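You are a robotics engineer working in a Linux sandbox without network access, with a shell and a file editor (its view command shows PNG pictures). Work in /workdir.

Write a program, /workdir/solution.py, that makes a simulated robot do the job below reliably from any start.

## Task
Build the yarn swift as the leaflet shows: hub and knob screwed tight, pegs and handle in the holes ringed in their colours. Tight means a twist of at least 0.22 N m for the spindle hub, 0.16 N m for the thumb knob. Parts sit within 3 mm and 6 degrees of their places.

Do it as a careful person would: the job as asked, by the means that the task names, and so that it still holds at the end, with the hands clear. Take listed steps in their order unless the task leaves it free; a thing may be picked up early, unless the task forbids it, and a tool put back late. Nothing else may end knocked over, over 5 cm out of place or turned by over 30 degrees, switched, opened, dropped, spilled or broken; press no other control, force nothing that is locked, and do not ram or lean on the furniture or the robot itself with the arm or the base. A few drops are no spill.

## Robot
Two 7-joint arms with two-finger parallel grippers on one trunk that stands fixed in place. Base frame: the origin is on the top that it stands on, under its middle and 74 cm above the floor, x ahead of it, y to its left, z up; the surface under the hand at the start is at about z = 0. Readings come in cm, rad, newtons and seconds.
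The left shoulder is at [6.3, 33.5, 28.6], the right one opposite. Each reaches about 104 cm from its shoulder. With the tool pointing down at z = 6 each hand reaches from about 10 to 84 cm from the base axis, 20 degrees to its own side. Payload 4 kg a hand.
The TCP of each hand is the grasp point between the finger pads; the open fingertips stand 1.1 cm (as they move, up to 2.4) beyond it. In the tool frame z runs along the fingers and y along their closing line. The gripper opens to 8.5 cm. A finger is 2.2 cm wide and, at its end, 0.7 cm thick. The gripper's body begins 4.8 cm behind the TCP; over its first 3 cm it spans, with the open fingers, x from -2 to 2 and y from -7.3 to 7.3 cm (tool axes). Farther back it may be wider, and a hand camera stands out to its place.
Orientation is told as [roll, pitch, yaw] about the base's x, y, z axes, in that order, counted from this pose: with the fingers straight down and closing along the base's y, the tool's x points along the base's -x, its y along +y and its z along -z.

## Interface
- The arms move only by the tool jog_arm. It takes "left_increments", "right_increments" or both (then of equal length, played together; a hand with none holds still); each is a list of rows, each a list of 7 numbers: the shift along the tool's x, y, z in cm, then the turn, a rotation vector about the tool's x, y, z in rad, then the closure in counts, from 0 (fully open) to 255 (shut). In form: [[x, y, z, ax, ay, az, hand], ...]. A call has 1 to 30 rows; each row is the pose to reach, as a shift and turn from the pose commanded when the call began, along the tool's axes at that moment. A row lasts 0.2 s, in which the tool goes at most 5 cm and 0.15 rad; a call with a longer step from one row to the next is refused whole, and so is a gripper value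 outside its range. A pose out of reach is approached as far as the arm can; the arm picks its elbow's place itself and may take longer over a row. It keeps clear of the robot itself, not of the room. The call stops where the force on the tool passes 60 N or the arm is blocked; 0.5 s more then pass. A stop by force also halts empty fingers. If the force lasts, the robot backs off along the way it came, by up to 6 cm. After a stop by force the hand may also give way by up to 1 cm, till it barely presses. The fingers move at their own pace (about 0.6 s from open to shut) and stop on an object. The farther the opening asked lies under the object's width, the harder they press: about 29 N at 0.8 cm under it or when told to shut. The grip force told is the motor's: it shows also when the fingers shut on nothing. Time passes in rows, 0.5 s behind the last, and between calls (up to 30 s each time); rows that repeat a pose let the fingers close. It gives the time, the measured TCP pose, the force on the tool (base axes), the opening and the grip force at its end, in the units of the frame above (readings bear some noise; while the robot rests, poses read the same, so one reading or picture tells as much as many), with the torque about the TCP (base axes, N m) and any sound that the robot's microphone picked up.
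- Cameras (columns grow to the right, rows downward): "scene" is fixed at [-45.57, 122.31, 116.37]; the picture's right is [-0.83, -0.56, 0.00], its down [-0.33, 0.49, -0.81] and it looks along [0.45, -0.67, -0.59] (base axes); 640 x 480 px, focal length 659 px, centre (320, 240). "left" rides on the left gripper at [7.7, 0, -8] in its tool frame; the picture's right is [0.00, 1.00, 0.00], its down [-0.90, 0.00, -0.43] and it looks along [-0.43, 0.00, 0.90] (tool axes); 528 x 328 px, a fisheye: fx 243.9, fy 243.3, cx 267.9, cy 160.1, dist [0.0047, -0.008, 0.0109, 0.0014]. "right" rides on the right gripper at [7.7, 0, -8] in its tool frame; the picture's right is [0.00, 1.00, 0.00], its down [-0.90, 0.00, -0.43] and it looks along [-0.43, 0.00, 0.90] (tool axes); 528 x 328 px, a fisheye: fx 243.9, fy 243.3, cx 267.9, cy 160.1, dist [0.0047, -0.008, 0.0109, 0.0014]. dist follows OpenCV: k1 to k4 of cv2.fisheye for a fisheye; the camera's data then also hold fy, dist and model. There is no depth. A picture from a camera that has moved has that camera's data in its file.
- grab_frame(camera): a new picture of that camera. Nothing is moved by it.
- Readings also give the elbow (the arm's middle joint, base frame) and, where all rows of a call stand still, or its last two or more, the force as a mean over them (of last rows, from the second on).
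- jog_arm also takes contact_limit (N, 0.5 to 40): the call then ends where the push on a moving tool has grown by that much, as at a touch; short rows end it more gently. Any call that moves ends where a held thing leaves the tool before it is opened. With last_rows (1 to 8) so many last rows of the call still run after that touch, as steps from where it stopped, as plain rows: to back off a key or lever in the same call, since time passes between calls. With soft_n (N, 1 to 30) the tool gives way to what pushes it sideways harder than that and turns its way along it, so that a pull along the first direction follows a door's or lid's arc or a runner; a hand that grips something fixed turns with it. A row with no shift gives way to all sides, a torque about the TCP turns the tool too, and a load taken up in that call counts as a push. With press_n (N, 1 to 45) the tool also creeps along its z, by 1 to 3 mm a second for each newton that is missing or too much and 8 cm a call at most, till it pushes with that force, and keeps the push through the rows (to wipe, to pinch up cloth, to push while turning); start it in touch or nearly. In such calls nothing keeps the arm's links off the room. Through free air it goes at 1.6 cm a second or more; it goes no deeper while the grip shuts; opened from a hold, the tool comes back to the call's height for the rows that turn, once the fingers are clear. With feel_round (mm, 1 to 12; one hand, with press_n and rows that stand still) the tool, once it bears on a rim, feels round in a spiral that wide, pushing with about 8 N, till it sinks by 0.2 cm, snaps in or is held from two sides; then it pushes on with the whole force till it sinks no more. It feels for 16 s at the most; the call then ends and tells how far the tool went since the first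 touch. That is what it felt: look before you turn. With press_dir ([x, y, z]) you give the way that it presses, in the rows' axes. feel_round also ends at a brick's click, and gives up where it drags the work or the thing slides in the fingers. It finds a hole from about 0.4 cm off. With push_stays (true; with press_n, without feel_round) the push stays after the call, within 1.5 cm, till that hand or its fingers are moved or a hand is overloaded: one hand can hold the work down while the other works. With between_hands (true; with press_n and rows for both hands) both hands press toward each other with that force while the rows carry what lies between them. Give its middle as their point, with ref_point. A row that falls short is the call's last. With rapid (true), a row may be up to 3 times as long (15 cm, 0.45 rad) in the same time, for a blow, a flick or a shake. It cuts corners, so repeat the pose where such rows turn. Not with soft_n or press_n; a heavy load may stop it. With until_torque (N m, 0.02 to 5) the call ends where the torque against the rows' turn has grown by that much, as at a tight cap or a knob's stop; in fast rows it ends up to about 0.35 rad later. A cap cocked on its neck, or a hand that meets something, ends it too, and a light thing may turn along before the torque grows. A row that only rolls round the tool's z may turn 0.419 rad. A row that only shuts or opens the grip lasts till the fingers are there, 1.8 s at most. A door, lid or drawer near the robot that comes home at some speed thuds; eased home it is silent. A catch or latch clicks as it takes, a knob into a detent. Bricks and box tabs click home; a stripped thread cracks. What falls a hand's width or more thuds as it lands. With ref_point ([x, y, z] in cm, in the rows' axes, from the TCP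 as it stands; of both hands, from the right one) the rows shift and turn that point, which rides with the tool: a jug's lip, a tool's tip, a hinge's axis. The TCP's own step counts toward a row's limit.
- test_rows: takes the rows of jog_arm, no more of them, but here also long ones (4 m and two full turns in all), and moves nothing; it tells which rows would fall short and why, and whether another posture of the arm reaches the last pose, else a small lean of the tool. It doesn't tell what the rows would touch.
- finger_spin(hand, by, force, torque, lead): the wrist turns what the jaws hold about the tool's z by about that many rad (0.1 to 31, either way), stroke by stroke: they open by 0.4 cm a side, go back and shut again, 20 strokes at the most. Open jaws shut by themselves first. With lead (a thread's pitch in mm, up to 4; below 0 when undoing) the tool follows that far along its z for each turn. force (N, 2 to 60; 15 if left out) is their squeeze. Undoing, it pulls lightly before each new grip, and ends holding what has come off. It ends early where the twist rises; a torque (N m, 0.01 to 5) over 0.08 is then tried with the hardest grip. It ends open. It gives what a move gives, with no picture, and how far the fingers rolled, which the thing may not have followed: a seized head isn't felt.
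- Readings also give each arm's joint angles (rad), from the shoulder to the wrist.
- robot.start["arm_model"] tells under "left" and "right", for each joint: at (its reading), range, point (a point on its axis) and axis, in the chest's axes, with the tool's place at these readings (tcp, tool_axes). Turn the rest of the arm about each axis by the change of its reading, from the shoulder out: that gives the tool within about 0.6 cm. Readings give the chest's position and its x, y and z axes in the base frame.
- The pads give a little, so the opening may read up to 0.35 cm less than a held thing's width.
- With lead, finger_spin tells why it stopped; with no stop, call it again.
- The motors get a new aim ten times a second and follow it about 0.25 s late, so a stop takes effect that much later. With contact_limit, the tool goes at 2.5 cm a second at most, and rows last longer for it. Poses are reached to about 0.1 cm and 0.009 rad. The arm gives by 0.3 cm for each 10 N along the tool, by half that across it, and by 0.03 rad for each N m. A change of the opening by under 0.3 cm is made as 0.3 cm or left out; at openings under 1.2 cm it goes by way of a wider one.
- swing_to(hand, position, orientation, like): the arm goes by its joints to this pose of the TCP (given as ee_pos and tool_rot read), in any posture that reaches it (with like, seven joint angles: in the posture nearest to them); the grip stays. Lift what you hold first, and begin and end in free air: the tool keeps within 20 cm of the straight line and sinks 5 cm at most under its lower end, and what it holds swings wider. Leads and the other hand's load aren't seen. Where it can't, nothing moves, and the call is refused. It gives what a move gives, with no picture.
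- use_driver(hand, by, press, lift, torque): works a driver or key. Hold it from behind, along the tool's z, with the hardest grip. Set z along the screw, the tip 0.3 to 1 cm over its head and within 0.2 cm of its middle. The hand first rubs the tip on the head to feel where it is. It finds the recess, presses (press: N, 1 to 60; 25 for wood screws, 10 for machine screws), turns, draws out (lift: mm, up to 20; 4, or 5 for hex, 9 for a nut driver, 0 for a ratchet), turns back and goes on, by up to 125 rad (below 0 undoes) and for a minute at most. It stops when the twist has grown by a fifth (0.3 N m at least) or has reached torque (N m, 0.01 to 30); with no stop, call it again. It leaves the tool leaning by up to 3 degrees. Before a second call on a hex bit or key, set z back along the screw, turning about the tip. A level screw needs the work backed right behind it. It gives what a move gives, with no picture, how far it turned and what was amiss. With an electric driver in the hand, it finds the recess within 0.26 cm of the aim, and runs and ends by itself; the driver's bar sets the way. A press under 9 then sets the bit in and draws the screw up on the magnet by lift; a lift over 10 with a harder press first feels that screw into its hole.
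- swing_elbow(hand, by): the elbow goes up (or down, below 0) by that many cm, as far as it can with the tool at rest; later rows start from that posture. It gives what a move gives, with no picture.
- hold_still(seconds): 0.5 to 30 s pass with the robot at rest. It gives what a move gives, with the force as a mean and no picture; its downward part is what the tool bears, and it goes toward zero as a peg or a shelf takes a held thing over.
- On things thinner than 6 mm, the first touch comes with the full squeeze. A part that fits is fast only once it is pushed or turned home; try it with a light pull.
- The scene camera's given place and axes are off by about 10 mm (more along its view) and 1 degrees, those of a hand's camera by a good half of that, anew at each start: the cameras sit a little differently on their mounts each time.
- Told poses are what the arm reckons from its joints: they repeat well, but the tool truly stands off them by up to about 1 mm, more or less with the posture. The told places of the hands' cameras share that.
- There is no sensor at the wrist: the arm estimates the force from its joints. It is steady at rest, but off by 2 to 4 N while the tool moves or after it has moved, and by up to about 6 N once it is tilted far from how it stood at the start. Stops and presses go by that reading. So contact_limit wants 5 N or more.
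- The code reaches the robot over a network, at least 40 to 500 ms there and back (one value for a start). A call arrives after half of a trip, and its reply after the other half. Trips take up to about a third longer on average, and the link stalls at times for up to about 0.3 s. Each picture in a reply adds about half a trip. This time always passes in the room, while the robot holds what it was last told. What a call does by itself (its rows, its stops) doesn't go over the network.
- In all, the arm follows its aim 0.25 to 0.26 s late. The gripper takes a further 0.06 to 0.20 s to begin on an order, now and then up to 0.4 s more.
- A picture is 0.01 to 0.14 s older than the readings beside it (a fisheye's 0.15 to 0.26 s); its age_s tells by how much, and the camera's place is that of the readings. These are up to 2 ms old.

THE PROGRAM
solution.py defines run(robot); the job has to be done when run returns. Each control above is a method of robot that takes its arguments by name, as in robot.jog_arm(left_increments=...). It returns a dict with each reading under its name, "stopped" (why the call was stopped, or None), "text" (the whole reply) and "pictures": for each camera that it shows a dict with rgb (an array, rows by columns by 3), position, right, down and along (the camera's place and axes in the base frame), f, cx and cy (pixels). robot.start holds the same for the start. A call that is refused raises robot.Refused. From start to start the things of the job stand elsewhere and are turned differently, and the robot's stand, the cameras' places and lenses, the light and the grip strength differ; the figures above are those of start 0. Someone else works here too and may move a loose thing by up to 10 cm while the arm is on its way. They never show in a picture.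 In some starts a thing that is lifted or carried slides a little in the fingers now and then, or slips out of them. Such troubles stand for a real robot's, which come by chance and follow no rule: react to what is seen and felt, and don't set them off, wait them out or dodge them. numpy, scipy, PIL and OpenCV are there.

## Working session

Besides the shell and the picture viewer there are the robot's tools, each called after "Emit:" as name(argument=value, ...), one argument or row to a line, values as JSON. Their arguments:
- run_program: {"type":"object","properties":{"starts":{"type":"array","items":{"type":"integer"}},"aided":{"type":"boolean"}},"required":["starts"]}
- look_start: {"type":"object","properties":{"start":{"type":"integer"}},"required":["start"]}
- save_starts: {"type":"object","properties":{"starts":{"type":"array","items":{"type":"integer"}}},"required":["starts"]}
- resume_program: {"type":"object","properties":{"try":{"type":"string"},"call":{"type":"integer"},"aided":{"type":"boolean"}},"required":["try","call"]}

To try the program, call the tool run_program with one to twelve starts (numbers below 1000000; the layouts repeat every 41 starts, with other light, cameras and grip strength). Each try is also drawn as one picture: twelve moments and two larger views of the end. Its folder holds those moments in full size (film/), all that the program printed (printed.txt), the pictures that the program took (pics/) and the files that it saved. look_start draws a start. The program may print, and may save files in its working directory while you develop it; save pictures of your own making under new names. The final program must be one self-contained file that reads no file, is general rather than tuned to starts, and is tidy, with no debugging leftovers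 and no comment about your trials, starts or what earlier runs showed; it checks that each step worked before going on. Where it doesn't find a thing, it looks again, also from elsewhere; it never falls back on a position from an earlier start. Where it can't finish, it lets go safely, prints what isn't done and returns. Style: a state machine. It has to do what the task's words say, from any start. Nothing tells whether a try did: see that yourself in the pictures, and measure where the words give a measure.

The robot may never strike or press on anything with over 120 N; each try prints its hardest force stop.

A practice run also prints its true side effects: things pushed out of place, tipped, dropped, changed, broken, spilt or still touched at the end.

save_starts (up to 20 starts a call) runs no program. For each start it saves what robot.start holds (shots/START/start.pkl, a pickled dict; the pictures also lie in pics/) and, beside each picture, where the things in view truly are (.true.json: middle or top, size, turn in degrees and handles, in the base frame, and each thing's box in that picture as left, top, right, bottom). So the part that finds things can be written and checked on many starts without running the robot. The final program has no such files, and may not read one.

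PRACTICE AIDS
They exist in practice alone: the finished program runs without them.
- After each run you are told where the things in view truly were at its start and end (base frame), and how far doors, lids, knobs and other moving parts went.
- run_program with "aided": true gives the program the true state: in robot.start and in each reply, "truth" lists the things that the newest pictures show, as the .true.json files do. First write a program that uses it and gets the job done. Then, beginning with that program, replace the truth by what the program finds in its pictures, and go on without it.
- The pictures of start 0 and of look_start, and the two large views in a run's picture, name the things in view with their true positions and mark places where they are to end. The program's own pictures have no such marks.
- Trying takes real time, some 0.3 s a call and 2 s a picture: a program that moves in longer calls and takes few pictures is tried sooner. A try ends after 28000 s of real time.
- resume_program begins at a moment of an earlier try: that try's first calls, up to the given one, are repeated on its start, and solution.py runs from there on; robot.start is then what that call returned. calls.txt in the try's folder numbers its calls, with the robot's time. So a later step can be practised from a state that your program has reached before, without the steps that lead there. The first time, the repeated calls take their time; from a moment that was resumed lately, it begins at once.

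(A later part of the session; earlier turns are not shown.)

```bash
cd /workdir; cat src/d_find.py src/e_hand.py
```

```text
# ---------------------------------------------------------------- finding things

TABLE_HALF = np.array([42.5, 62.5])
ON_TABLE = (3, 3, 0, 0, 0, 0.3)
ASKEW = (1.5, 1.5, 1.5, 0.15, 0.15, 0.15)
MOUNT_SPREAD = (0.6, 0.6, 0.6, 0.012, 0.012, 0.012)


def fit_groups(parts, views, others, groups, reaches):
    """Adjust the groups to the parts' outlines; returns the share then matched, in all and in the worst direction, as a mean."""
    def outlines_at(reach):
        return [Outline(view, part, [other for other in everything if other is not part], reach) for view in views for part in parts]

    everything = parts + [other for other in others if other not in parts]
    outlines = adjust(outlines_at, groups, reaches)
    sought = np.vstack([np.zeros((0, 2))] + [outline.sought for outline in outlines])
    matched = np.vstack([np.zeros((0, 2))] + [outline.matched() for outline in outlines])
    share, prior = len(matched) / max(20, len(sought)), 4 * np.eye(2)
    return (share + np.linalg.eigvals(np.linalg.solve(sought.T @ sought + prior, matched.T @ matched + share * prior)).real.min()) / 2


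def fit(part, views, others, spread=ON_TABLE, reaches=(1.0, 0.4), frame=None):
    """Move the part onto its outline, about its middle unless a frame is given."""
    return fit_groups([part], views, others, [([part], pose(part.middle) if frame is None else frame, spread)], reaches)


def calibrate(parts, views, others, reaches):
    """Correct the mounts of the cameras together with the places of the parts that they see."""
    hands = {view.hand.side: view.hand for view in views}.values()
    groups = [([part], pose(part.middle), ON_TABLE) for part in parts] + [([hand], None, MOUNT_SPREAD) for hand in hands]
    return fit_groups(parts, views, others, groups, reaches)


def likeness(part, views, others):
    """How well the pictures bear out the part at its pose, from 0 to 1, and how much of it is in sight, in views."""
    hits, counts, whole = np.zeros(3), np.zeros(3), 1e-9
    bodies = [part.body] + [other.body for other in others if other is not part]
    for view in views:
        eye = apply(inverse(part.pose), view.eye)
        inner, outer = [], []
        for solid in part.shape.solids:
            size = solid.radius / norm(solid.centre - eye)
            points, outward = solid.outline(eye, min(size / 2, 0.02))
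            if size > 0.006:
                inner += [points + (solid.centre - points) * 0.6 - 0.15 * outward * (solid.radius > 2)]
                outer += [points + outward * np.maximum(0.5, 0.015 * norm(points - eye))[:, None]] * (not solid.is_mark)
        if not outer:
            continue
        inner, outer = (apply(part.pose, np.vstack(points)) for points in (inner, outer))
        points = np.vstack([inner, outer])
        pixels = view.project(points)[None]
        labels, brightness = view.labels_at(pixels)[0], sample(view.tints, pixels)[0, :, 2]
        _, colours, solids = view.meets(points, bodies)
        is_inner = np.arange(len(points)) < len(inner)
        own = np.isin(solids, [id(solid) for solid in part.shape.solids]) & is_inner
        seen = (labels != HIDDEN) & (colours != HIDDEN)
        body = seen & own & (colours == part.shape.colour)
        if part.shape.colour == BROWN:
            body &= sample(view.near_green, pixels, cv2.INTER_NEAREST)[0] == 0
        if not body.any():
            continue
        around, detail = seen & ~is_inner & (colours != part.shape.colour), seen & own & (colours != part.shape.colour)
        same = labels == part.shape.colour
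        shows_detail = np.where(colours == STEEL, (labels == GREY) | ~same & (sample(view.contrast, pixels)[0] > 0.03),
                                (labels == colours) | (brightness < np.median(brightness[body]) - 0.25))
        weight = body.sum() ** -0.5 / norm(part.middle - view.eye) ** 2
        hits += weight * np.array([(body & same).sum(), (around & ~same).sum(), (detail & shows_detail).sum()])
        counts += weight * np.array([body.sum(), around.sum(), detail.sum()])
        whole += (seen & own).sum() / len(inner)
    body, around, detail = np.where(counts > 0, hits / np.maximum(counts, 1e-12), (0, 1, 0.5))
    return body * around * (0.7 + 0.3 * detail), whole


def rating(part, views, others, matched):
    """How well a fitted pose is borne out, by the colours and by the share of the outline that is matched."""
    score, sight = likeness(part, views, others)
    return (2 * score + min(matched, score + 0.2)) / 3 if sight > 0.3 and part.cloud[:, 2].min() > -0.5 else 0.0


def spots_seen(part, views, others):
    """How many more of the part's holes and dark pads show where they are due than don't, in each view."""
    count, bodies = 0, [part.body] + [other.body for other in others if other is not part]
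    for view, spot in itertools.product(views, [solid for solid in part.shape.solids if solid.colour == DARK]):
        points = apply(part.pose, spot.centre + np.outer((0, -1, 1), (spot.radius + 0.85, 0, 0)))
        pixels = view.project(points)[None]
        if view.meets(points[:1], bodies)[2][0] == id(spot) and view.labels_at(pixels)[0, 0] != HIDDEN:
            inside, *beside = sample(view.tints, pixels)[0, :, 2]
            count += 1 if inside < min(beside) - 0.15 else -1
    return count / len(views)


def resting(shape, rotation, x, y):
    """The pose in which the shape, turned so, rests on the table with its middle over the point."""
    T = pose((0, 0, 0), rotation)
    return shifted(T, np.r_[(x, y) - apply(T, shape.middle)[:2], -apply(T, shape.corners)[:, 2].min()])


def levelled(part):
    """The part's rotation after the least turn that lays it on a face, or a turned part on its side."""
    up = part.pose[2, :3]
    face = part.pose[:3, :3] @ max((up * (0, 0, 1), up * (part.shape.is_turned, 1, 0)), key=norm)
    axis = np.cross(face, UP)
    return turn(axis / max(norm(axis), 1e-9) * np.arctan2(norm(axis), face[2])) @ part.pose[:3, :3]


def settle(part, views, others):
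    """Make out how a part that has fallen lies: which of its sides is up, and whether it leans on something."""
    others = [other for other in others if other is not part and is_near(other, part)]
    shape, middle, level = part.shape, part.middle, levelled(part)
    if not shape.is_turned:
        turns = [turn(UP * flip) @ turn([roll, 0, 0]) for flip in (0, np.pi)[:1 + (shape.colour == YELLOW)] for roll in np.arange(4) * np.pi / 2]
    elif abs(level[2, 2]) < 0.7:
        turns = [np.eye(3), level.T @ turn(UP * np.pi) @ level]
    else:
        turns = [np.eye(3)] + [turn([np.pi, 0, 0])] * (shape.colour == TEAL)
    starts = [(resting(shape, level @ R, *middle[:2]), ON_TABLE, 0.0) for R in turns]
    if others or shape.colour in (RED, BROWN):
        starts += [(part.pose @ pose(shape.middle - R @ shape.middle, R), ASKEW, 0.04) for R in turns]
    ranked = []
    for part.pose, spread, doubt in starts:
        score = rating(part, views, others, fit(part, views, others, spread, (1.5, 0.8, 0.4)))
        ranked.append((score + 0.04 * spots_seen(part, views, others) - doubt, part.pose))
    note("   settle", part.name, [round(float(r[0]), 2) for r in ranked])  # dev
    part.pose = max(ranked, key=lambda entry: entry[0])[1]


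def is_near(a, b):
    return norm(a.cloud[::7, None] - b.cloud[::7]).min() < 6


def stances(shape):
    """The ways in which a shape can rest on the table, the usual ones first; what is long lies along x."""
    if shape.is_turned:
        turns = [(0, 0, 0), (0, np.pi / 2, 0)] + [(np.pi, 0, 0)] * (shape.colour == TEAL)
    else:
        turns = [(0, 0, 0)] + [(np.pi / 2, 0, 0), (np.pi, 0, 0)] * int(shape.size[1] < 4)
    poses = [pose(-turn(t) @ shape.middle, turn(t)) for t in turns]
    return [shifted(T, -UP * apply(T, shape.corners)[:, 2].min()) for T in poses]


class TableMap:
    """A grid over the table on which the pictures are laid, seen from above."""

    def __init__(self, low=(-20, -95), high=(95, 95), cell=0.5):
        self.cell = cell
        x, y = np.meshgrid(*(np.arange(a, b, cell) for a, b in zip(low, high)), indexing="ij")
        self.points = np.dstack([x, y, 0 * x])

    def tally(self, views, height, colours, hidden_by=()):
        """For each cell at that height: the weights of the views that show one of the colours there, and of all that see it."""
        points = self.points + UP * height
        showing, seeing = np.zeros((2, *points.shape[:2]), np.float32)
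        for view in views:
            labels = np.where(view.unhidden(hidden_by), view.labels, HIDDEN).astype(np.uint8) if hidden_by else view.labels
            labels = sample(labels, view.project(points), cv2.INTER_NEAREST, HIDDEN)
            weight = (np.abs(view.eye[2] - height) / norm(points - view.eye)) ** 2
            showing += weight * np.isin(labels, colours)
            seeing += weight * (labels != HIDDEN)
        return showing, seeing

    def match(self, evidence, patches, yaws, count, apart):
        """The best places (score, x, y, yaw) for a pattern of weighted rectangles (weight, x range, y range)."""
        size = int(max(np.hypot(np.abs(x).max(), np.abs(y).max()) for _, x, y in patches) / self.cell) + 1
        offsets = np.dstack(np.mgrid[-size:size + 1, -size:size + 1]) * self.cell
        best, best_yaw = np.full(evidence.shape, -np.inf), np.zeros(evidence.shape)
        for yaw in yaws:
            u, v = offsets @ heading(yaw)[:2], offsets @ heading(yaw + np.pi / 2)[:2]
            masks = [(weight, (x[0] <= u) & (u <= x[1]) & (y[0] <= v) & (v <= y[1])) for weight, x, y in patches]
            kernel = sum(weight * mask / max(1, mask.sum()) for weight, mask in masks)
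            score = cv2.filter2D(evidence, -1, kernel.astype(np.float32), borderType=cv2.BORDER_CONSTANT)
            best_yaw[score > best] = yaw
            best = np.maximum(best, score)
        places = []
        for _ in range(count):
            cell = np.unravel_index(best.argmax(), best.shape)
            places.append((best[cell], *self.points[cell][:2], best_yaw[cell]))
            away = (self.points - self.points[cell]) @ turn(UP * best_yaw[cell])
            best[norm(away[..., :2] / apart) < 1] = -np.inf
        return places


def proposals(part, views, others, grid, stance):
    """Poses in that stance at which the pictures show a patch of the part's colour and size."""
    shape = part.shape
    corners = apply(stance, np.vstack([solid.corners for solid in shape.bulk if solid.colour == shape.colour]))
    low, high = corners.min(0), corners.max(0)
    half, middle = (high - low)[:2] / 2, (high + low) / 2
    is_round = shape.is_turned and abs(stance[2, 2]) > 0.9
    showing, seeing = grid.tally(views, middle[2], [shape.colour] + [GREEN] * (shape.colour == BROWN), [other.body for other in others])
    evidence = showing / (seeing + 0.05)
    patches = [(weight, (-x, x), (-y, y)) for weight, (x, y) in ((1.6, half * (0.85 if is_round else 1)), (-1.6, half + 1.2))]
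    yaws = [0.0] if is_round else np.arange(0, np.pi, min(0.4, 1.2 / half.max()))
    places = grid.match(evidence, patches, yaws, 5 if is_round or half.max() > 2 else 2, np.maximum(2.5, half))
    flips = [0] if is_round else deg(np.arange(0, 360, 15)) if half.max() < 2 else [0, np.pi]
    slides = (0, -1.5) if shape is SHAPES["upper arm"] else (0,)
    return [flat_pose(x, y, 0, yaw + flip) @ shifted(stance, -middle * (1, 1, 0) - (slide, 0, 0))
            for score, x, y, yaw in places if score > max(0.1, 0.4 * places[0][0]) for flip in flips for slide in slides]


def find(part, views, others, allowed, least, rests=None, spread=ON_TABLE):
    """Search the views for the part in any of its rests; its pose is left at None unless it scores at least so much."""
    others, grid = [other for other in others if other is not part], TableMap()
    best = (least, None)
    for stance in rests or stances(part.shape):
        ranked = []
        for part.pose in proposals(part, views, others, grid, stance):
            if allowed(part):
                ranked.append((likeness(part, views, others)[0], part.pose))
        for _, part.pose in sorted(ranked, key=lambda entry: -entry[0])[:3]:
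            near = [other for other in others if norm(other.middle - part.middle) < 10 + (other.shape.size.max() + part.shape.size.max()) / 2]
            matched = fit(part, views, near, spread, (1.0, 0.4) if spread is ON_TABLE else (2.5, 1.0, 0.4))
            score = rating(part, views, near, matched)
            trace('   ', part.name, stance[2, 2].round(), part.middle, np.degrees(part.yaw).round(), round(score, 2), round(matched, 2))  # dev
            if score > best[0]:
                best = (score, part.pose)
        if best[0] > 0.82 and best[1] is not None:
            break
        best = (best[0] + 0.02, best[1])
    part.pose = best[1]
    return best[0] if part.pose is not None else 0.0


def find_table(views):
    """The pose of the table top, its x pointing at the wall behind it."""
    grid = TableMap((-50, -110), (110, 110), 1.0)
    showing, seeing = grid.tally(views, 0, [BLUE])
    patches = [(weight, (-x, x), (-y, y)) for weight, (x, y) in ((1, TABLE_HALF), (-1, TABLE_HALF + 8))]
    _, x, y, yaw = grid.match((showing - 0.4 * seeing) / (seeing + 0.05), patches, deg(np.arange(-75, 76, 1.5)), 1, 1)[0]
    return flat_pose(x, y, 0, yaw)


def find_leaflet(views, ahead):
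    """The leaflet's pose: where a piece as wide as it is cut out of the table top, its front towards the robot."""
    grid = TableMap((25, -70), (95, 70))
    showing, seeing = grid.tally(views, 0, [BLUE])
    blue = np.minimum(2 * showing / (seeing + 0.02), 1)
    patches = [(-2, (-9.65, -7), (-21, 21)), (-1, (-9.65, 0), (-21, -18)), (-1, (-9.65, 0), (18, 21)), (-1, (-9.65, 5), (-21, 21)),
               (1, (-12.5, -9.65), (-21, 21)), (0.5, (-9.65, -3), (21, 24)), (0.5, (-9.65, -3), (-24, -21))]
    score, x, y, yaw = grid.match(blue, patches, ahead + deg(np.arange(-40, 41, 1.5)), 1, 1)[0]
    return flat_pose(x, y, 0, yaw) if score > 0.6 else None


# ---------------------------------------------------------------- the hands

WRIST, UPPER_LINK, FOREARM = 30.95, 42.1, 31.4
TWIST_LOW, TWIST_HIGH = deg(45), deg(315)
FULL_OPENING, SHUT = 8.6, 255
ROW_SHIFT, ROW_TURN, ROWS = 4.0, 0.14, 30


def densify(poses, shift=ROW_SHIFT, angle=ROW_TURN):
    """The path after its first pose, in steps no longer than a row may be."""
    steps = []
    for a, b in zip(poses, poses[1:]):
        way, spin = b[:3, 3] - a[:3, 3], rotvec(inverse(a) @ b)
        count = int(max(norm(way) / shift, norm(spin) / angle)) + 1
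        steps += [pose(a[:3, 3] + way * k / count, a[:3, :3] @ turn(spin * k / count)) for k in range(1, count + 1)]
    return steps


class Hand:
    """One arm with its gripper and its camera."""

    def __init__(self, robot, side, readings):
        self.robot, self.side, self.readings = robot, side, readings
        self.sign = 1 if side == "left" else -1
        self.base = np.array([*robot.start["arm_model"][side]["point"][0][:2], 0.0])
        self.shoulder = self.base + UP * robot.start["chest position"][2]
        self.closure = 0
        self.load, self.hold = None, None
        self.told_mount = inverse(self.pose) @ camera_pose(robot.start["pictures"][side])
        self.correction, self.table_tint = np.eye(4), None

    def reading(self, name):
        return np.array(self.readings[f"{self.side}_{name}"])

    @property
    def pose(self):
        return pose(self.reading("ee_pos"), Rotation.from_euler("xyz", self.reading("tool_rot")).as_matrix() @ TOOL_DOWN)

    @property
    def opening(self):
        return float(self.reading("width"))

    def look(self, labelled=True):
        picture = self.robot.grab_frame(camera=self.side)
        DEV["truth"] = picture.get("truth"); DEV["pics"].append({**picture["pictures"][self.side], "hand": self.side, "truth": DEV["truth"], "st": {k: v for k, v in self.readings.items() if k not in ("pictures", "arm_model", "truth")}, "t": DEV["t"], "correction": self.correction, "parts": [(p.name, p.pose) for p in DEV["scene"].things]})  # dev
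        view = View(picture["pictures"][self.side], self)
        return view.label() if labelled else view

    # The arm's own coordinates of a tool pose: azimuth and radius about its base, height, twist, lean and bank.
    # The twist is the yaw counted from the azimuth; the last joint limits it to less than a full turn.

    def coordinates(self, T):
        yaw, lean, bank = tool_angles(T)
        out = T[:3, 3] - self.base
        return np.array([azimuth(out), norm(out[:2]), out[2], (yaw - azimuth(out)) % (2 * np.pi), lean, bank])

    def place_of(self, coordinates):
        direction, radius, height, twist, lean, bank = coordinates
        return tool_pose(self.base + heading(direction) * radius + UP * height, direction + twist, lean, bank)

    @property
    def here(self):
        """The present coordinates, the twist unwrapped as the last joint stands."""
        coordinates = self.coordinates(self.pose)
        twist = np.pi - self.sign * self.reading("joint angles")[6]
        coordinates[3] = twist + wrap(coordinates[3] - twist)
        return coordinates

    def strain(self, T):
        """How awkward a pose is for the arm with its elbow up; infinite out of reach."""
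        out = T[:3, 3] - WRIST * T[:3, 2] - self.shoulder
        distance, radius, direction = norm(out), norm(out[:2]), azimuth(out)
        if not 24.5 < distance < 72 or radius < 18 or T[2, 2] > -0.45:
            return np.inf
        dip = np.arctan2(out[2], radius) - np.arccos((FOREARM ** 2 + distance ** 2 - UPPER_LINK ** 2) / (2 * FOREARM * distance))
        forward, side = heading(direction), heading(direction + np.pi / 2)
        forearm, under = forward * np.cos(dip) + UP * np.sin(dip), forward * np.sin(dip) - UP * np.cos(dip)
        bend = np.arccos(np.clip(forearm @ T[:3, 2], -1, 1))
        strain = np.inf
        for branch in (1, -1) if bend < deg(110) else ():
            roll = np.arctan2(branch * side @ T[:3, 2], branch * under @ T[:3, 2])
            hinge = side * np.cos(roll) - under * np.sin(roll)
            twist = abs(np.arctan2(-hinge @ T[:3, 0], -hinge @ T[:3, 1]))
            if abs(roll) < deg(125 if branch > 0 else 50) and twist < deg(152):
                excess = [(distance - 64) / 5, (31 - distance) / 4, (twist - deg(110)) / deg(25), (abs(roll) - deg(30)) / deg(50)]
                strain = min(strain, np.sum(np.maximum(excess, 0) ** 2) + (branch < 0))
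        return strain

    def rows(self, poses):
        rows, start, last = [], inverse(self.pose), np.zeros(3)
        for T in poses:
            spin = rotvec(start @ T)
            last = min(spin, spin * (1 - 2 * np.pi / max(norm(spin), 1e-9)), key=lambda option: norm(option - last))
            rows.append([*map(float, (start @ T)[:3, 3]), *map(float, last), self.closure])
        return rows

    def reaches(self, poses):
        """Whether the robot finds the whole path in reach."""
        picks = np.unique(np.linspace(0, len(poses) - 1, ROWS).round().astype(int))
        try:
            text = self.robot.test_rows(**{f"{self.side}_increments": self.rows([poses[k] for k in picks])})["text"]
        except self.robot.Refused as refusal:
            note("test_rows refused", refusal)  # dev
            return False
        if "every row is in reach" not in text: note("test_rows", text[:300])  # dev
        return "every row is in reach" in text

    def jog(self, rows, **options):
        return jog({self: rows}, **options)

    def follow(self, poses, shift=ROW_SHIFT, angle=ROW_TURN):
        """Move through free air, and come to rest."""
        follow({self: densify([self.pose, *poses], shift, angle)})

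    def probe(self, T, force, shift=0.3):
        """Move to the pose, but stop at a touch; returns how far the tool stands above it."""
        for first in range(3):
            poses = densify([self.pose, T], shift)
            if self.jog(self.rows(poses[:ROWS]), contact_limit=force) or len(poses) <= ROWS:
                break
        return self.pose[2, 3] - T[2, 3]

    def open(self, opening):
        """Set the opening, without moving the tool."""
        self.load = None
        closure = int(np.clip(round(SHUT * (1 - opening / FULL_OPENING)), 0, SHUT))
        if closure != self.closure:
            self.closure = closure
            self.jog([[0] * 6 + [closure]])

    def grip(self, part, width):
        """Shut the fingers on the part, and check that they stop at its width."""
        self.closure = SHUT
        self.jog([[0] * 6 + [SHUT]])
        if not -0.45 < self.opening - width < 0.4:
            raise Trouble(f"the fingers found {self.opening:.1f} cm where the {part.name} is {width:.1f} cm wide")
        self.load, self.hold, part.hole = part, inverse(self.pose) @ part.pose, None

    def carried(self):
        """Check that the load is still between the fingers, and update its pose."""
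        if self.load:
            self.load.pose = self.pose @ self.hold
            if self.opening < 0.45:
                part, self.load = self.load, None
                part.lose()
                raise Trouble(f"the {part.name} slipped out of the fingers")


def jog(rows, **options):
    """One call of jog_arm, with rows for one hand or both; returns why it ended early, or None."""
    first = next(iter(rows))
    reply = first.robot.jog_arm(**{f"{hand.side}_increments": rows[hand] for hand in rows}, **options)
    first.readings.update(reply)
    DEV["t"] = reply["time_s"]  # dev
    extra = [l.split("; the commanded")[0][:130] for l in reply["text"].split("\n") if not l.startswith(("time_s", "left_", "right_", "chest", "left joints", "right joints", "stops so far")) and "as much as was asked" not in l]  # dev
    if extra: note("   |", extra, "z", first.pose[2, 3], "F", first.reading("ft_force"))  # dev
    for hand in rows:
        hand.carried()
    return reply["stopped"] or ("out of reach" if "out of reach" in reply["text"] else None)


def follow(paths):
    """Play the hands' paths together, with two rows of rest at the end."""
    count = max(map(len, paths.values())) + 2
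    for first in range(0, count, ROWS):
        picks = range(first, min(first + ROWS, count))
        stop = jog({hand: hand.rows([path[min(k, len(path) - 1)] for k in picks]) for hand, path in paths.items()})
        if stop:
            raise Trouble(f"the arm stopped short ({stop})")
```

```bash
cd /workdir; cat src/f_plan.py
```

```text
# ---------------------------------------------------------------- the leaflet's steps

class Step(NamedTuple):
    part: str
    on: str  # the part by which its place is told
    place: np.ndarray
    entry: float = 0.0  # how far above its place it first meets the work
    thread: float = 0.0  # how far above its place it rests before it is screwed down
    tight: float = 0.0

    @property
    def has_tenon(self):
        return self.part in ("skein peg", "winding handle")

    @property
    def hover(self):
        """From how far above its place it is lined up: a tenon has to be seen clear of the painted ring of its colour."""
        return self.entry - self.thread + (4.5 if self.has_tenon else 2.5)


ARMS = ("upper arm", "lower arm")
HUB_TOP = FOOT_HEIGHT + HUB_HEIGHT
ARM_LEVEL = HUB_TOP + RING_HEIGHT
KNOB_LEVEL = ARM_LEVEL + ARM_HEIGHT + RING_HEIGHT
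SPINDLE_TOP = FOOT_HEIGHT + SPINDLE_LENGTH

STEPS = [
    Step("studded foot bar", "site", np.eye(4)),
    Step("cross foot bar", "studded foot bar", flat_pose(0, 0, 0, np.pi / 2), STUD_TOP - FOOT_HEIGHT / 2),
    Step("spindle hub", "studded foot bar", flat_pose(0, 0, FOOT_HEIGHT), STUD_TOP - FOOT_HEIGHT, 0.7, 0.22),
    Step("bearing ring", "studded foot bar", flat_pose(0, 0, HUB_TOP), SPINDLE_TOP - HUB_TOP),
    Step("lower arm", "studded foot bar", flat_pose(0, 0, ARM_LEVEL), SPINDLE_TOP - ARM_LEVEL),
    Step("upper arm", "lower arm", flat_pose(0, 0, 0, np.pi / 2), SPINDLE_TOP - ARM_LEVEL - ARM_HEIGHT / 2),
    Step("bearing ring", "studded foot bar", flat_pose(0, 0, KNOB_LEVEL - RING_HEIGHT), SPINDLE_TOP - KNOB_LEVEL + RING_HEIGHT),
    Step("thumb knob", "studded foot bar", flat_pose(0, 0, KNOB_LEVEL), SPINDLE_TOP - KNOB_LEVEL, 0.85, 0.16),
    *[Step("skein peg", arm, flat_pose(side * PEG_HOLE, 0, ARM_HEIGHT - TENON), TENON)
      for arm in ARMS[::-1] for side in (1, -1)],
    Step("winding handle", "upper arm", flat_pose(HANDLE_HOLE, 0, ARM_HEIGHT - TENON), TENON),
]

# The half sizes that the four bars cover, seen from above in the site's axes, in the order in which they are built.
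FOOTPRINTS = {"studded foot bar": (13, 1.8), "cross foot bar": (1.8, 13), "lower arm": (20, 1.5), "upper arm": (1.5, 20)}
# How many of these bars are built while a thing still has to be kept clear of them; four for all others.
BARS_BEFORE = {"studded foot bar": 0, "cross foot bar": 1, "spindle hub": 2, "lower arm": 2, "peg block": 2, "upper arm": 3}


# ---------------------------------------------------------------- grasps

# Each part's width between the pads, and the levels on the standing part between which the pads hold it.
GRIPS = {"studded foot bar": (3.6, 0.5, 2.7), "cross foot bar": (3.6, 0.5, 2.7), "lower arm": (3.0, 0.35, 2.2),
         "upper arm": (3.0, 0.35, 2.2), "spindle hub": (3.58, 1.3, 3.0), "bearing ring": (3.1, 0.1, 0.8),
         "thumb knob": (3.4, 0.3, 1.9), "skein peg": (1.35, 3.6, 7.0), "winding handle": (2.2, 2.7, 4.7)}
LYING_GRIPS = {"spindle hub": (1.7, 1.4), "bearing ring": (0.4, 0.6), "thumb knob": (1.2, 0.9), "skein peg": (5.0, 1.0),
               "winding handle": (3.7, 1.0)}
LYING_LEANS = {-45: 0.8, -35: 0.3, -28: 1.5, -15: 0.5, 0: 0.0, 15: 0.5, 45: 0.3, 55: 0.0}
LOOK_HEIGHT, TIPPING = 7.0, deg(50)


class Grasp(NamedTuple):
    tool: np.ndarray
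    width: float
    cost: float


class Move(NamedTuple):
    """A part, who takes it and how, and where it is to go."""
    part: Part
    hand: Hand
    hold: np.ndarray  # the part's pose in the tool frame
    width: float
    opening: float
    goal: np.ndarray = None


def pad_pose(centre, yaw, lean, width, lowest, band):
    """The tool pose whose pads reach down to the lowest level and, within the band of levels, are centred on the point."""
    x, z = np.meshgrid(np.linspace(-1.1, 1.1, 23), fingertip(width) - np.linspace(0, 3.0, 31))
    T = tool_pose((0, 0, 0), yaw, lean)
    pad = apply(T, np.c_[x.ravel(), 0 * x.ravel(), z.ravel()])
    lift = lowest - pad[:, 2].min()
    middle = pad[(band[0] <= pad[:, 2] + lift) & (pad[:, 2] + lift <= band[1])].mean(0)
    return shifted(T, (centre[0] - middle[0], centre[1] - middle[1], lift))


def grasps(part):
    """The ways to take hold of the part as it lies."""
    level = Part(part.name, resting(part.shape, levelled(part), 0, 0))
    return [grasp._replace(tool=part.pose @ inverse(level.pose) @ grasp.tool) for grasp in level_grasps(level)]


def level_grasps(part):
    """The grasps of a part that rests on the table; a bar that has to be tipped over is held by its upper edges only."""
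    width, low, high = GRIPS[part.name]
    origin, axis = part.pose[:3, 3], part.pose[:3, 2]
    if part.shape.is_turned and abs(axis[2]) < 0.7:
        along, depth = LYING_GRIPS[part.name]
        centre = origin + along * axis
        return [Grasp(pad_pose(centre, azimuth(axis) + flip, deg(lean), width, max(0.12, centre[2] - depth), centre[2] + np.array([-0.2, 0.2])),
                      width, cost) for flip in (0, np.pi) for lean, cost in LYING_LEANS.items()]
    if not part.shape.is_turned:
        if not part.upright:
            width = width if abs(axis[2]) > 0.7 else part.shape.boxes[0, 1, 2]
            high = apply(part.pose, part.shape.solids[0].corners)[:, 2].max()
            low = high - 1.1
        ways = [(part.middle + heading(part.yaw + flip) * offset, part.yaw + flip, lean, cost + (lean / 22) ** 2)
                for flip in (0, np.pi) for offset, cost in ((3.5, 0), (5.0, 0.7), (-3.5, 1.0), (7.0, 3.0), (-6.0, 3.0)) for lean in (0, -15, 15, -30, 30)]
    else:
        yaws = deg(np.arange(0, 360, 15))
        leans = (0, -15, 15, -28, 28, -40, 40) if axis[2] > 0 else (-45, 45, -35, 55)
        ways = [(origin, yaw, lean, (lean / 20) ** 2 * (axis[2] > 0)) for yaw in yaws for lean in leans]
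    return [Grasp(pad_pose(centre, yaw, deg(lean), width, low, (low, high)), width, cost) for centre, yaw, lean, cost in ways]


def righted(T, angle=0.0):
    """The rotation of T after the least turn that leaves its z axis at that angle from the vertical."""
    axis = np.cross(T[:3, 2], UP)
    return turn(axis / max(norm(axis), 1e-9) * (np.arctan2(norm(axis), T[2, 2]) - angle)) @ T[:3, :3]


def is_tipped(part, T):
    """Whether the pose has a bar on one of its long edges, about to fall over."""
    return not part.shape.is_turned and 0.5 < abs(T[2, 1]) < 0.87


def box_gap(boxes, T, points, limit):
    """The least distance, up to the limit, from the boxes at pose T to the points (x, y, z and a margin of their own)."""
    local = (points[:, :3] - T[:3, 3]) @ T[:3, :3]
    near = ((local > boxes[:, 0].min(0) - limit - 1) & (local < boxes[:, 1].max(0) + limit + 1)).all(1)
    outside = np.maximum(np.maximum(boxes[:, None, 0] - local[near], local[near] - boxes[:, None, 1]), 0)
    return (norm(outside) - points[near, 3]).min(initial=limit)


def box_corners(boxes, T):
    picks = np.array(list(itertools.product((0, 1), repeat=3)))
    return apply(T, boxes[:, picks, np.arange(3)].reshape(-1, 3))


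def crowding(gap):
    return 6 * max(0.0, 1 - gap) ** 2 if gap > 0.12 else np.inf


def ease(hand, points):
    """A rough cost of working straight down at the points."""
    radius = norm(points[..., :2] - hand.base[:2])
    return np.where((24 < radius) & (radius < 69), np.maximum(0, np.maximum((33 - radius) / 5, (radius - 57) / 6)) ** 2, np.inf)


def rim(part):
    """A few points round the part, seen from above, and last of all its middle."""
    hull = cv2.convexHull(apply(part.pose, part.shape.corners)[:, :2].astype(np.float32))[:, 0]
    hull = np.vstack([hull, hull[:1]])
    length = np.r_[0, np.cumsum(norm(np.diff(hull, axis=0)))]
    marks = np.linspace(0, length[-1], int(length[-1] / 2) + 5)
    return np.vstack([np.c_[np.interp(marks, length, hull[:, 0]), np.interp(marks, length, hull[:, 1])], part.middle[:2]])


def room_left(name, points, bars):
    """By how much a thing's rim, in the site's axes, keeps clear enough of those bars to be fetched; below 0 it doesn't."""
    room = np.full(points.shape[:-2], np.inf)
    for bar in bars:
        gaps = norm(np.maximum(np.abs(points) - FOOTPRINTS[bar], 0))
        room = np.minimum(room, gaps.min(-1) - 2.5)
        if bar in ARMS and name in GRIPS:
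            room = np.minimum(room, gaps[..., -1] - (8.5 if name == "upper arm" else 7.0))
    return room


def bars_before(name):
    return list(FOOTPRINTS)[:BARS_BEFORE.get(name, 4)]


# ---------------------------------------------------------------- the scene and plans in it

class Scene:
    """What is known of the table and the things on it."""

    def __init__(self, hands):
        self.hands = hands
        self.table, self.site = None, None
        self.leaflet, self.block = Part("leaflet"), Part("peg block")
        self.fixtures = [self.leaflet, Part("trunk", np.eye(4))] + [Part("arm base", pose(hand.base)) for hand in hands]
        self.loose, self.built, self.todo = [Part(step.part) for step in STEPS], [], list(STEPS)

    @property
    def things(self):
        return [part for part in [*self.fixtures, self.block, *self.loose, *self.built] if part.pose is not None]

    def part(self, name):
        return next(part for part in self.built + self.loose if part.name == name)

    def place(self, step):
        return (self.site if step.on == "site" else self.part(step.on).pose) @ step.place

    def lift(self, part, step):
        """How far the part stands above the step's place; infinite unless it is upright and right over it."""
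        place = self.place(step)
        off = part.pose[:3, 3] - place[:3, 3]
        in_line = part.shape.is_turned or abs(wrap(part.yaw - azimuth(place[:, 0]), np.pi)) < deg(5)
        return off[2] if in_line and part.upright and norm(off[:2]) < 0.35 and off[2] > -0.4 else np.inf

    def on_table(self, points, margin=0.0):
        return (np.abs((points[..., :2] - self.table[:2, 3]) @ self.table[:2, :2]) < TABLE_HALF - margin).all(-1)

    def obstacles(self, *without):
        clouds = [(part.cloud, 0.7 * (part in self.fixtures)) for part in self.things if part not in without]
        return np.vstack([np.c_[cloud, np.full(len(cloud), margin)] for cloud, margin in clouds])

    def gap(self, boxes, T, obstacles, limit=2.0):
        """The room round the boxes at pose T: to the obstacles, the wall and whatever stands beside the table."""
        corners = apply(inverse(self.table), box_corners(boxes, T))
        beside = np.maximum(TABLE_HALF[1] + 14 - np.abs(corners[:, 1]), corners[:, 2] - 28)
        return min(box_gap(boxes, T, obstacles, limit), TABLE_HALF[0] - 2 - corners[:, 0].max(), beside.min())

    def shaft_gap(self, tool, opening, obstacles):
        """The room that the gripper has on its way straight down to the pose."""
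        boxes = gripper_boxes(opening)
        return min(self.gap(boxes, shifted(tool, UP * lift), obstacles) for lift in (0.4, 2.5, 5.0, 8.0))

    def grip_room(self, part, grasp, obstacles):
        """The cost and the opening with which the fingers best get round the part."""
        boxes = gripper_boxes(grasp.width)
        own = np.c_[part.cloud, np.zeros(len(part.cloud))]
        if box_corners(boxes[[1, 2, 3, 5, 6, 7, 8, 9, 10, 11]], grasp.tool)[:, 2].min() < 0.1 or box_gap(boxes[8:], grasp.tool, own, 1) < 0.1:
            return np.inf, 0
        best = (np.inf, 0)
        for spare, cost in ((1.8, 0), (1.0, 0.8), (0.45, 3.0)):
            if cost < best[0]:
                best = min(best, (cost + crowding(self.shaft_gap(grasp.tool, grasp.width + spare, obstacles)), grasp.width + spare))
        return best

    def drop_room(self, move, obstacles):
        """The cost of the gripper's closeness to other things where it lets go."""
        tool = move.goal @ inverse(move.hold)
        lowest = box_corners(gripper_boxes(move.width), tool)[:, 2].min()
        return crowding(self.shaft_gap(tool, move.width + 0.8, obstacles)) + (np.inf if lowest < -0.9 else max(0, -3 * lowest))

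    def goal_costs(self, move, goals):
        """The move once for each goal (cost, pose) that the hand can bring the part to, with its cost."""
        for cost, goal in goals:
            tool = goal @ inverse(move.hold)
            cost += move.hand.strain(tool) if abs(tool[2, 1]) < 0.25 or is_tipped(move.part, goal) else np.inf
            if cost < np.inf:
                yield cost + max(0, tool[2, 2] + 0.7) * 3, move._replace(goal=goal)

    def moves(self, part, goals, busy, straight=False):
        """The ways to bring the part to one of the goals, the cheapest first; busy is the hand that is at work."""
        obstacles, queue, order, rooms, given = self.obstacles(part), [], itertools.count(), {}, []

        def push(cost, *entry):
            if cost < np.inf:
                heapq.heappush(queue, (cost, next(order), *entry))

        for index, grasp in enumerate(grasps(part)):
            hold = inverse(grasp.tool) @ part.pose
            for hand in self.hands if not straight or hold[2, 2] < -0.995 else ():
                strain = max(hand.strain(grasp.tool), hand.strain(shifted(grasp.tool, UP * LOOK_HEIGHT)))
                travel = 0.15 * abs(hand.coordinates(grasp.tool)[3] - hand.here[3]) + 0.5 * (hand is not busy)
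                push(grasp.cost + strain + travel, "grip", (index, hand), Move(part, hand, hold, grasp.width, 0), grasp)
        while queue:
            cost, _, stage, key, move, grasp = heapq.heappop(queue)
            if stage == "grip":
                if key[0] not in rooms:
                    rooms[key[0]] = self.grip_room(part, grasp, obstacles)
                push(cost + rooms[key[0]][0], "goal", key, move._replace(opening=rooms[key[0]][1]), grasp)
            elif stage == "goal":
                twist = move.hand.coordinates(grasp.tool)[3]
                for extra, option in self.goal_costs(move, goals):
                    end_twist = move.hand.coordinates(option.goal @ inverse(move.hold))[3]
                    extra += 0.15 * abs(end_twist - twist) + 2 * straight * max(0, deg(225) - end_twist)
                    push(cost + extra, "drop", key, option, grasp)
            elif given.count(key) >= 2:
                continue
            elif stage == "drop":
                push(cost + self.drop_room(move, obstacles), "ready", key, move, grasp)
            else:
                given.append(key)
                DEV["cost"] = cost  # dev
                yield move

    def seats(self, step, part):
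        """The poses (cost, pose) in which the part counts as fitted."""
        place = shifted(self.place(step), UP * step.thread)
        if part.shape.is_turned:
            return [(0.0, pose(place[:3, 3], turn(UP * yaw) @ righted(part.pose))) for yaw in deg(np.arange(0, 360, 15))]
        seats = [place, place @ flat_pose(0, 0, 0, np.pi)]
        crank = np.array([HANDLE_HOLE, 0, 0])
        return [(min(3.0, *(ease(hand, apply(T, crank)) for hand in self.hands)) * (part.name == "upper arm"), T) for T in seats]

    def spots(self, part, lying=False, count=8):
        """Poses (cost, pose) on the table in which the part is out of the way and easy to take up again.

        A turned part is stood upright; if it stands on its head, or is to stay lying, it is laid on its side.
        A bar with the wrong side up is set on an edge, from which it can fall over towards the right one.
        """
        if not part.shape.is_turned:
            level = turn(-UP * part.yaw) @ levelled(part)
            tipped = [turn([roll, 0, 0]) @ level for roll in (-TIPPING, TIPPING)]
            rotations = [level] if level[2, 2] > 0.7 else [R for R in tipped if R[2, 2] > level[2, 2]]
            yaws, spins = deg(np.arange(0, 180, 15)), (0, np.pi)
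        else:
            if part.pose[2, 2] < -0.7:
                rotations = [part.pose[:3, :3] @ turn(heading(a) * np.pi / 2) for a in deg(np.arange(0, 360, 45))]
            else:
                rotations = [righted(part.pose, np.pi / 2 * lying)]
            yaws, spins = [0.0], deg(np.arange(0, 360, 30))
        model = Part(part.name, resting(part.shape, rotations[0], 0, 0))
        points = rim(model)
        if part.shape.is_turned:
            points = np.vstack([[heading(a)[:2] * norm(points).max() for a in deg(np.arange(0, 360, 45))], (0, 0)])
        x, y, yaw = (a.ravel() for a in np.meshgrid(np.arange(6, 66, 2.0), np.arange(-60, 61, 2.0), yaws))
        c, s = np.cos(yaw)[:, None], np.sin(yaw)[:, None]
        world = np.dstack([x[:, None] + c * points[:, 0] - s * points[:, 1], y[:, None] + s * points[:, 0] + c * points[:, 1]])
        free = self.distances(world, part).min(1)
        room = room_left(part.name, (world - self.site[:2, 3]) @ self.site[:2, :2], bars_before(part.name))
        eases = np.array([ease(hand, world[:, -1]) for hand in self.hands])
        cost = (norm(world[:, -1] - part.middle[:2]) / 25 + (np.maximum(0, 7 - free) / 3) ** 2 + np.maximum(0, 2 - room) / 2
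                + eases.min(0) + np.minimum(eases.max(0), 4) / 4)
        cost[(free < 2.5) | (room < 0.3) | ~self.on_table(world, 4).all(1)] = np.inf
        goals = []
        for _ in range(count):
            k = cost.argmin()
            if cost[k] < np.inf:
                goals += [(cost[k], resting(part.shape, turn(UP * (yaw[k] + spin)) @ R, x[k], y[k])) for R in rotations for spin in spins]
                cost[np.hypot(x - x[k], y - y[k]) + 10 * np.abs(wrap(yaw - yaw[k], np.pi)) < 7] = np.inf
        obstacles = self.obstacles(part)
        return [(cost + self.righting_cost(Part(part.name, T), obstacles), T) for cost, T in goals] if lying else goals

    def righting_cost(self, part, obstacles):
        """The cost of the best grasp with which a lying part can be stood upright."""
        steep = [(grasp.cost + min(hand.strain(grasp.tool) for hand in self.hands), grasp) for grasp in grasps(part)
                 if grasp.tool[:3, 2] @ part.pose[:3, 2] < -0.55]
        cost, grasp = min(steep, key=lambda entry: entry[0])
        return 2 * (cost + self.grip_room(part, grasp, obstacles)[0]) if cost < 2 else np.inf

    def distances(self, points, without):
        """How far each point lies from the nearest thing, seen from above."""
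        def cells(points):
            return tuple(np.moveaxis(np.clip(2 * points[..., :2] + 200, 0, 399).astype(int), -1, 0))

        free = np.ones((400, 400), np.uint8)
        free[cells(self.obstacles(without))] = 0
        return cv2.distanceTransform(free, cv2.DIST_L2, 5)[cells(points)] / 2

    def best_site(self):
        """Where to build: in easy reach of both hands, with room for the arms and little to clear away."""
        bar = self.part("studded foot bar")
        grid = np.meshgrid(np.arange(20, 47, 1.5), np.arange(-27, 28, 1.5), deg(np.arange(0, 180, 10)))
        x, y, yaw = (np.r_[own, values.ravel()] for own, values in zip((*bar.pose[:2, 3], bar.yaw), grid))
        centre, along, across = np.c_[x, y], np.c_[np.cos(yaw), np.sin(yaw)], np.c_[-np.sin(yaw), np.cos(yaw)]
        cost = np.r_[0 if bar.upright else np.inf, np.full(len(x) - 1, 1.5)] + sum(np.minimum(ease(hand, centre), 8) for hand in self.hands)
        holes = [centre + side * PEG_HOLE * way for side in (-1, 1) for way in (along, across)]
        peg_hands = [hand for hand in self.hands if ease(hand, self.block.middle) < np.inf] or self.hands
        cost += sum(np.minimum(np.min([ease(hand, hole) for hand in peg_hands], 0), 8) for hole in holes) / 2
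        cost += sum(30 * ~self.on_table(centre + side * 15 * way) for side in (-1, 1) for way in (along, across))
        rings = []
        for part in self.things:
            away = rim(part)[None] - centre[:, None]
            local = np.dstack([np.sum(away * along[:, None], 2), np.sum(away * across[:, None], 2)])
            room = room_left(part.name, local, bars_before(part.name))
            if part.name == "bearing ring":
                rings.append(room)
                room = room_left(part.name, local, bars_before("spindle hub"))
            if part in self.loose and part.name != "skein peg":
                cost += (room < 0) * (3 + part.shape.size[0] / 10) + 0.1 * np.clip(2 - room, 0, 2)
            else:
                cost += 10 * np.maximum(0, -room)
                cost += (part is not self.block) * np.maximum(0, 22 - norm(away).min(1)) ** 2 / 8
        cost += 3 * (np.max(rings, 0) < 0)
        k = cost.argmin()
        note("site", x[k], y[k], np.degrees(yaw[k]), "cost", cost[k], "stays" * int(k == 0))  # dev
        return flat_pose(x[k], y[k], 0, yaw[k]), k == 0

    def room_of(self, part, bars):
        return room_left(part.name, (rim(part) - self.site[:2, 3]) @ self.site[:2, :2], bars)

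    @property
    def arms(self):
        return [part for part in self.built if part.name in ARMS]

    @property
    def askew(self):
        """How far the arms are turned from their places over the foot bars."""
        return wrap(self.arms[0].yaw - self.built[0].yaw, np.pi)

    def about_spindle(self, angle):
        return self.site @ flat_pose(0, 0, 0, angle) @ inverse(self.site)

    def can_turn_arms(self, angle):
        obstacles = self.obstacles(*self.built)
        return all(self.gap(self.arms[0].shape.boxes, self.about_spindle(a + quarter) @ self.arms[0].pose, obstacles) > 0.5
                   for a in np.linspace(0, angle, 12) for quarter in (0, np.pi / 2))

    def freeing_turn(self, part):
        """A turn of the arms that leaves the part midway between two of them; None if there is none, or no use in it."""
        away = (part.middle - self.site[:3, 3])[:2]
        if not self.arms or norm(away) > 30:
            return None
        angle = wrap(azimuth(away) - self.arms[0].yaw - np.pi / 4, np.pi / 2)
        return next((a for a in (angle, angle - np.sign(angle) * np.pi / 2) if abs(angle) > deg(8) and self.can_turn_arms(a)), None)

    def blockers(self, step):
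        """The loose parts that have to be cleared away before the step."""
        return [part for part in self.loose if step.part in bars_before(part.name) and part.pose is not None and part.hole is None
                and self.room_of(part, [step.part]) < -0.7]

    def route(self, hand, start, end, opening, load=None, hold=None):
        """Tool poses that lead from start to end (the hand's coordinates) over and round everything; None if none do."""
        obstacles, boxes = self.obstacles(load), gripper_boxes(opening)

        def is_free(coordinates, margin=1.5):
            T = hand.place_of(coordinates)
            bodies = [(boxes, T)] + ([(load.shape.boxes, T @ hold)] if load else [])
            return all(box_corners(*body)[:, 2].min() > margin and self.gap(*body, obstacles) > margin for body in bodies)

        def at(coordinates, height):
            return np.r_[coordinates[:2], max(coordinates[2], height), coordinates[3:]]

        def clear_above(coordinates):
            return next((c for c in (at(coordinates, coordinates[2] + lift) for lift in (*range(8), *range(8, 26, 2))) if is_free(c, 1.9)), coordinates)

        def is_good(way):
            strains = (hand.strain(hand.place_of(c)) for c in way[::2])
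            return all(strain < np.inf for strain in itertools.dropwhile(np.isinf, strains)) and all(map(is_free, way[1::2]))

        if load:
            way = np.array([clear_above(c) for c in between([start, end])])
            apart = np.abs(np.subtract.outer(*[np.arange(len(way))] * 2))
            way[:, 2] = (way[:, 2] - 1.5 * apart).max(1)
            if is_good(way) and all(map(is_free, way[2:-1:2])):
                return [hand.place_of(c) for c in [*way, end]]
        first, last = clear_above(start), clear_above(end)
        options = []
        for height in (0, 10, 14, 18, 22, 27, 32, 38):
            options.append((height, [at(first, height), at(last, height)]))
            for share, radius in itertools.product((0.5, 0.1, 0.9), (40, 32, 50)):
                via = [np.array([start[0] + share * (end[0] - start[0]), radius, height, twist, 0, 0]) for twist in (start[3], end[3])]
                options.append((height + 12, [at(first, min(height, first[2] + 5)), *via, at(last, min(height, last[2] + 5))]))
        for _, keys in sorted(options, key=lambda option: option[0]):
            way = between(keys)
            if is_good(way):
                return [hand.place_of(c) for c in [*way, end]]
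        return None


def between(keys):
    """Hand coordinates that lead evenly from one key to the next, about a row apart."""
    way = [keys[0]]
    for a, b in zip(keys, keys[1:]):
        change = b - a
        shift = norm(np.array([change[0] * max(a[1], b[1]), change[1], change[2]]))
        angle = norm(np.array([change[0] + change[3], change[4], change[5]]))
        count = int(max(shift / (0.9 * ROW_SHIFT), angle / (0.9 * ROW_TURN))) + 1
        way += [a + change * k / count for k in range(1, count + 1)]
    return way
```

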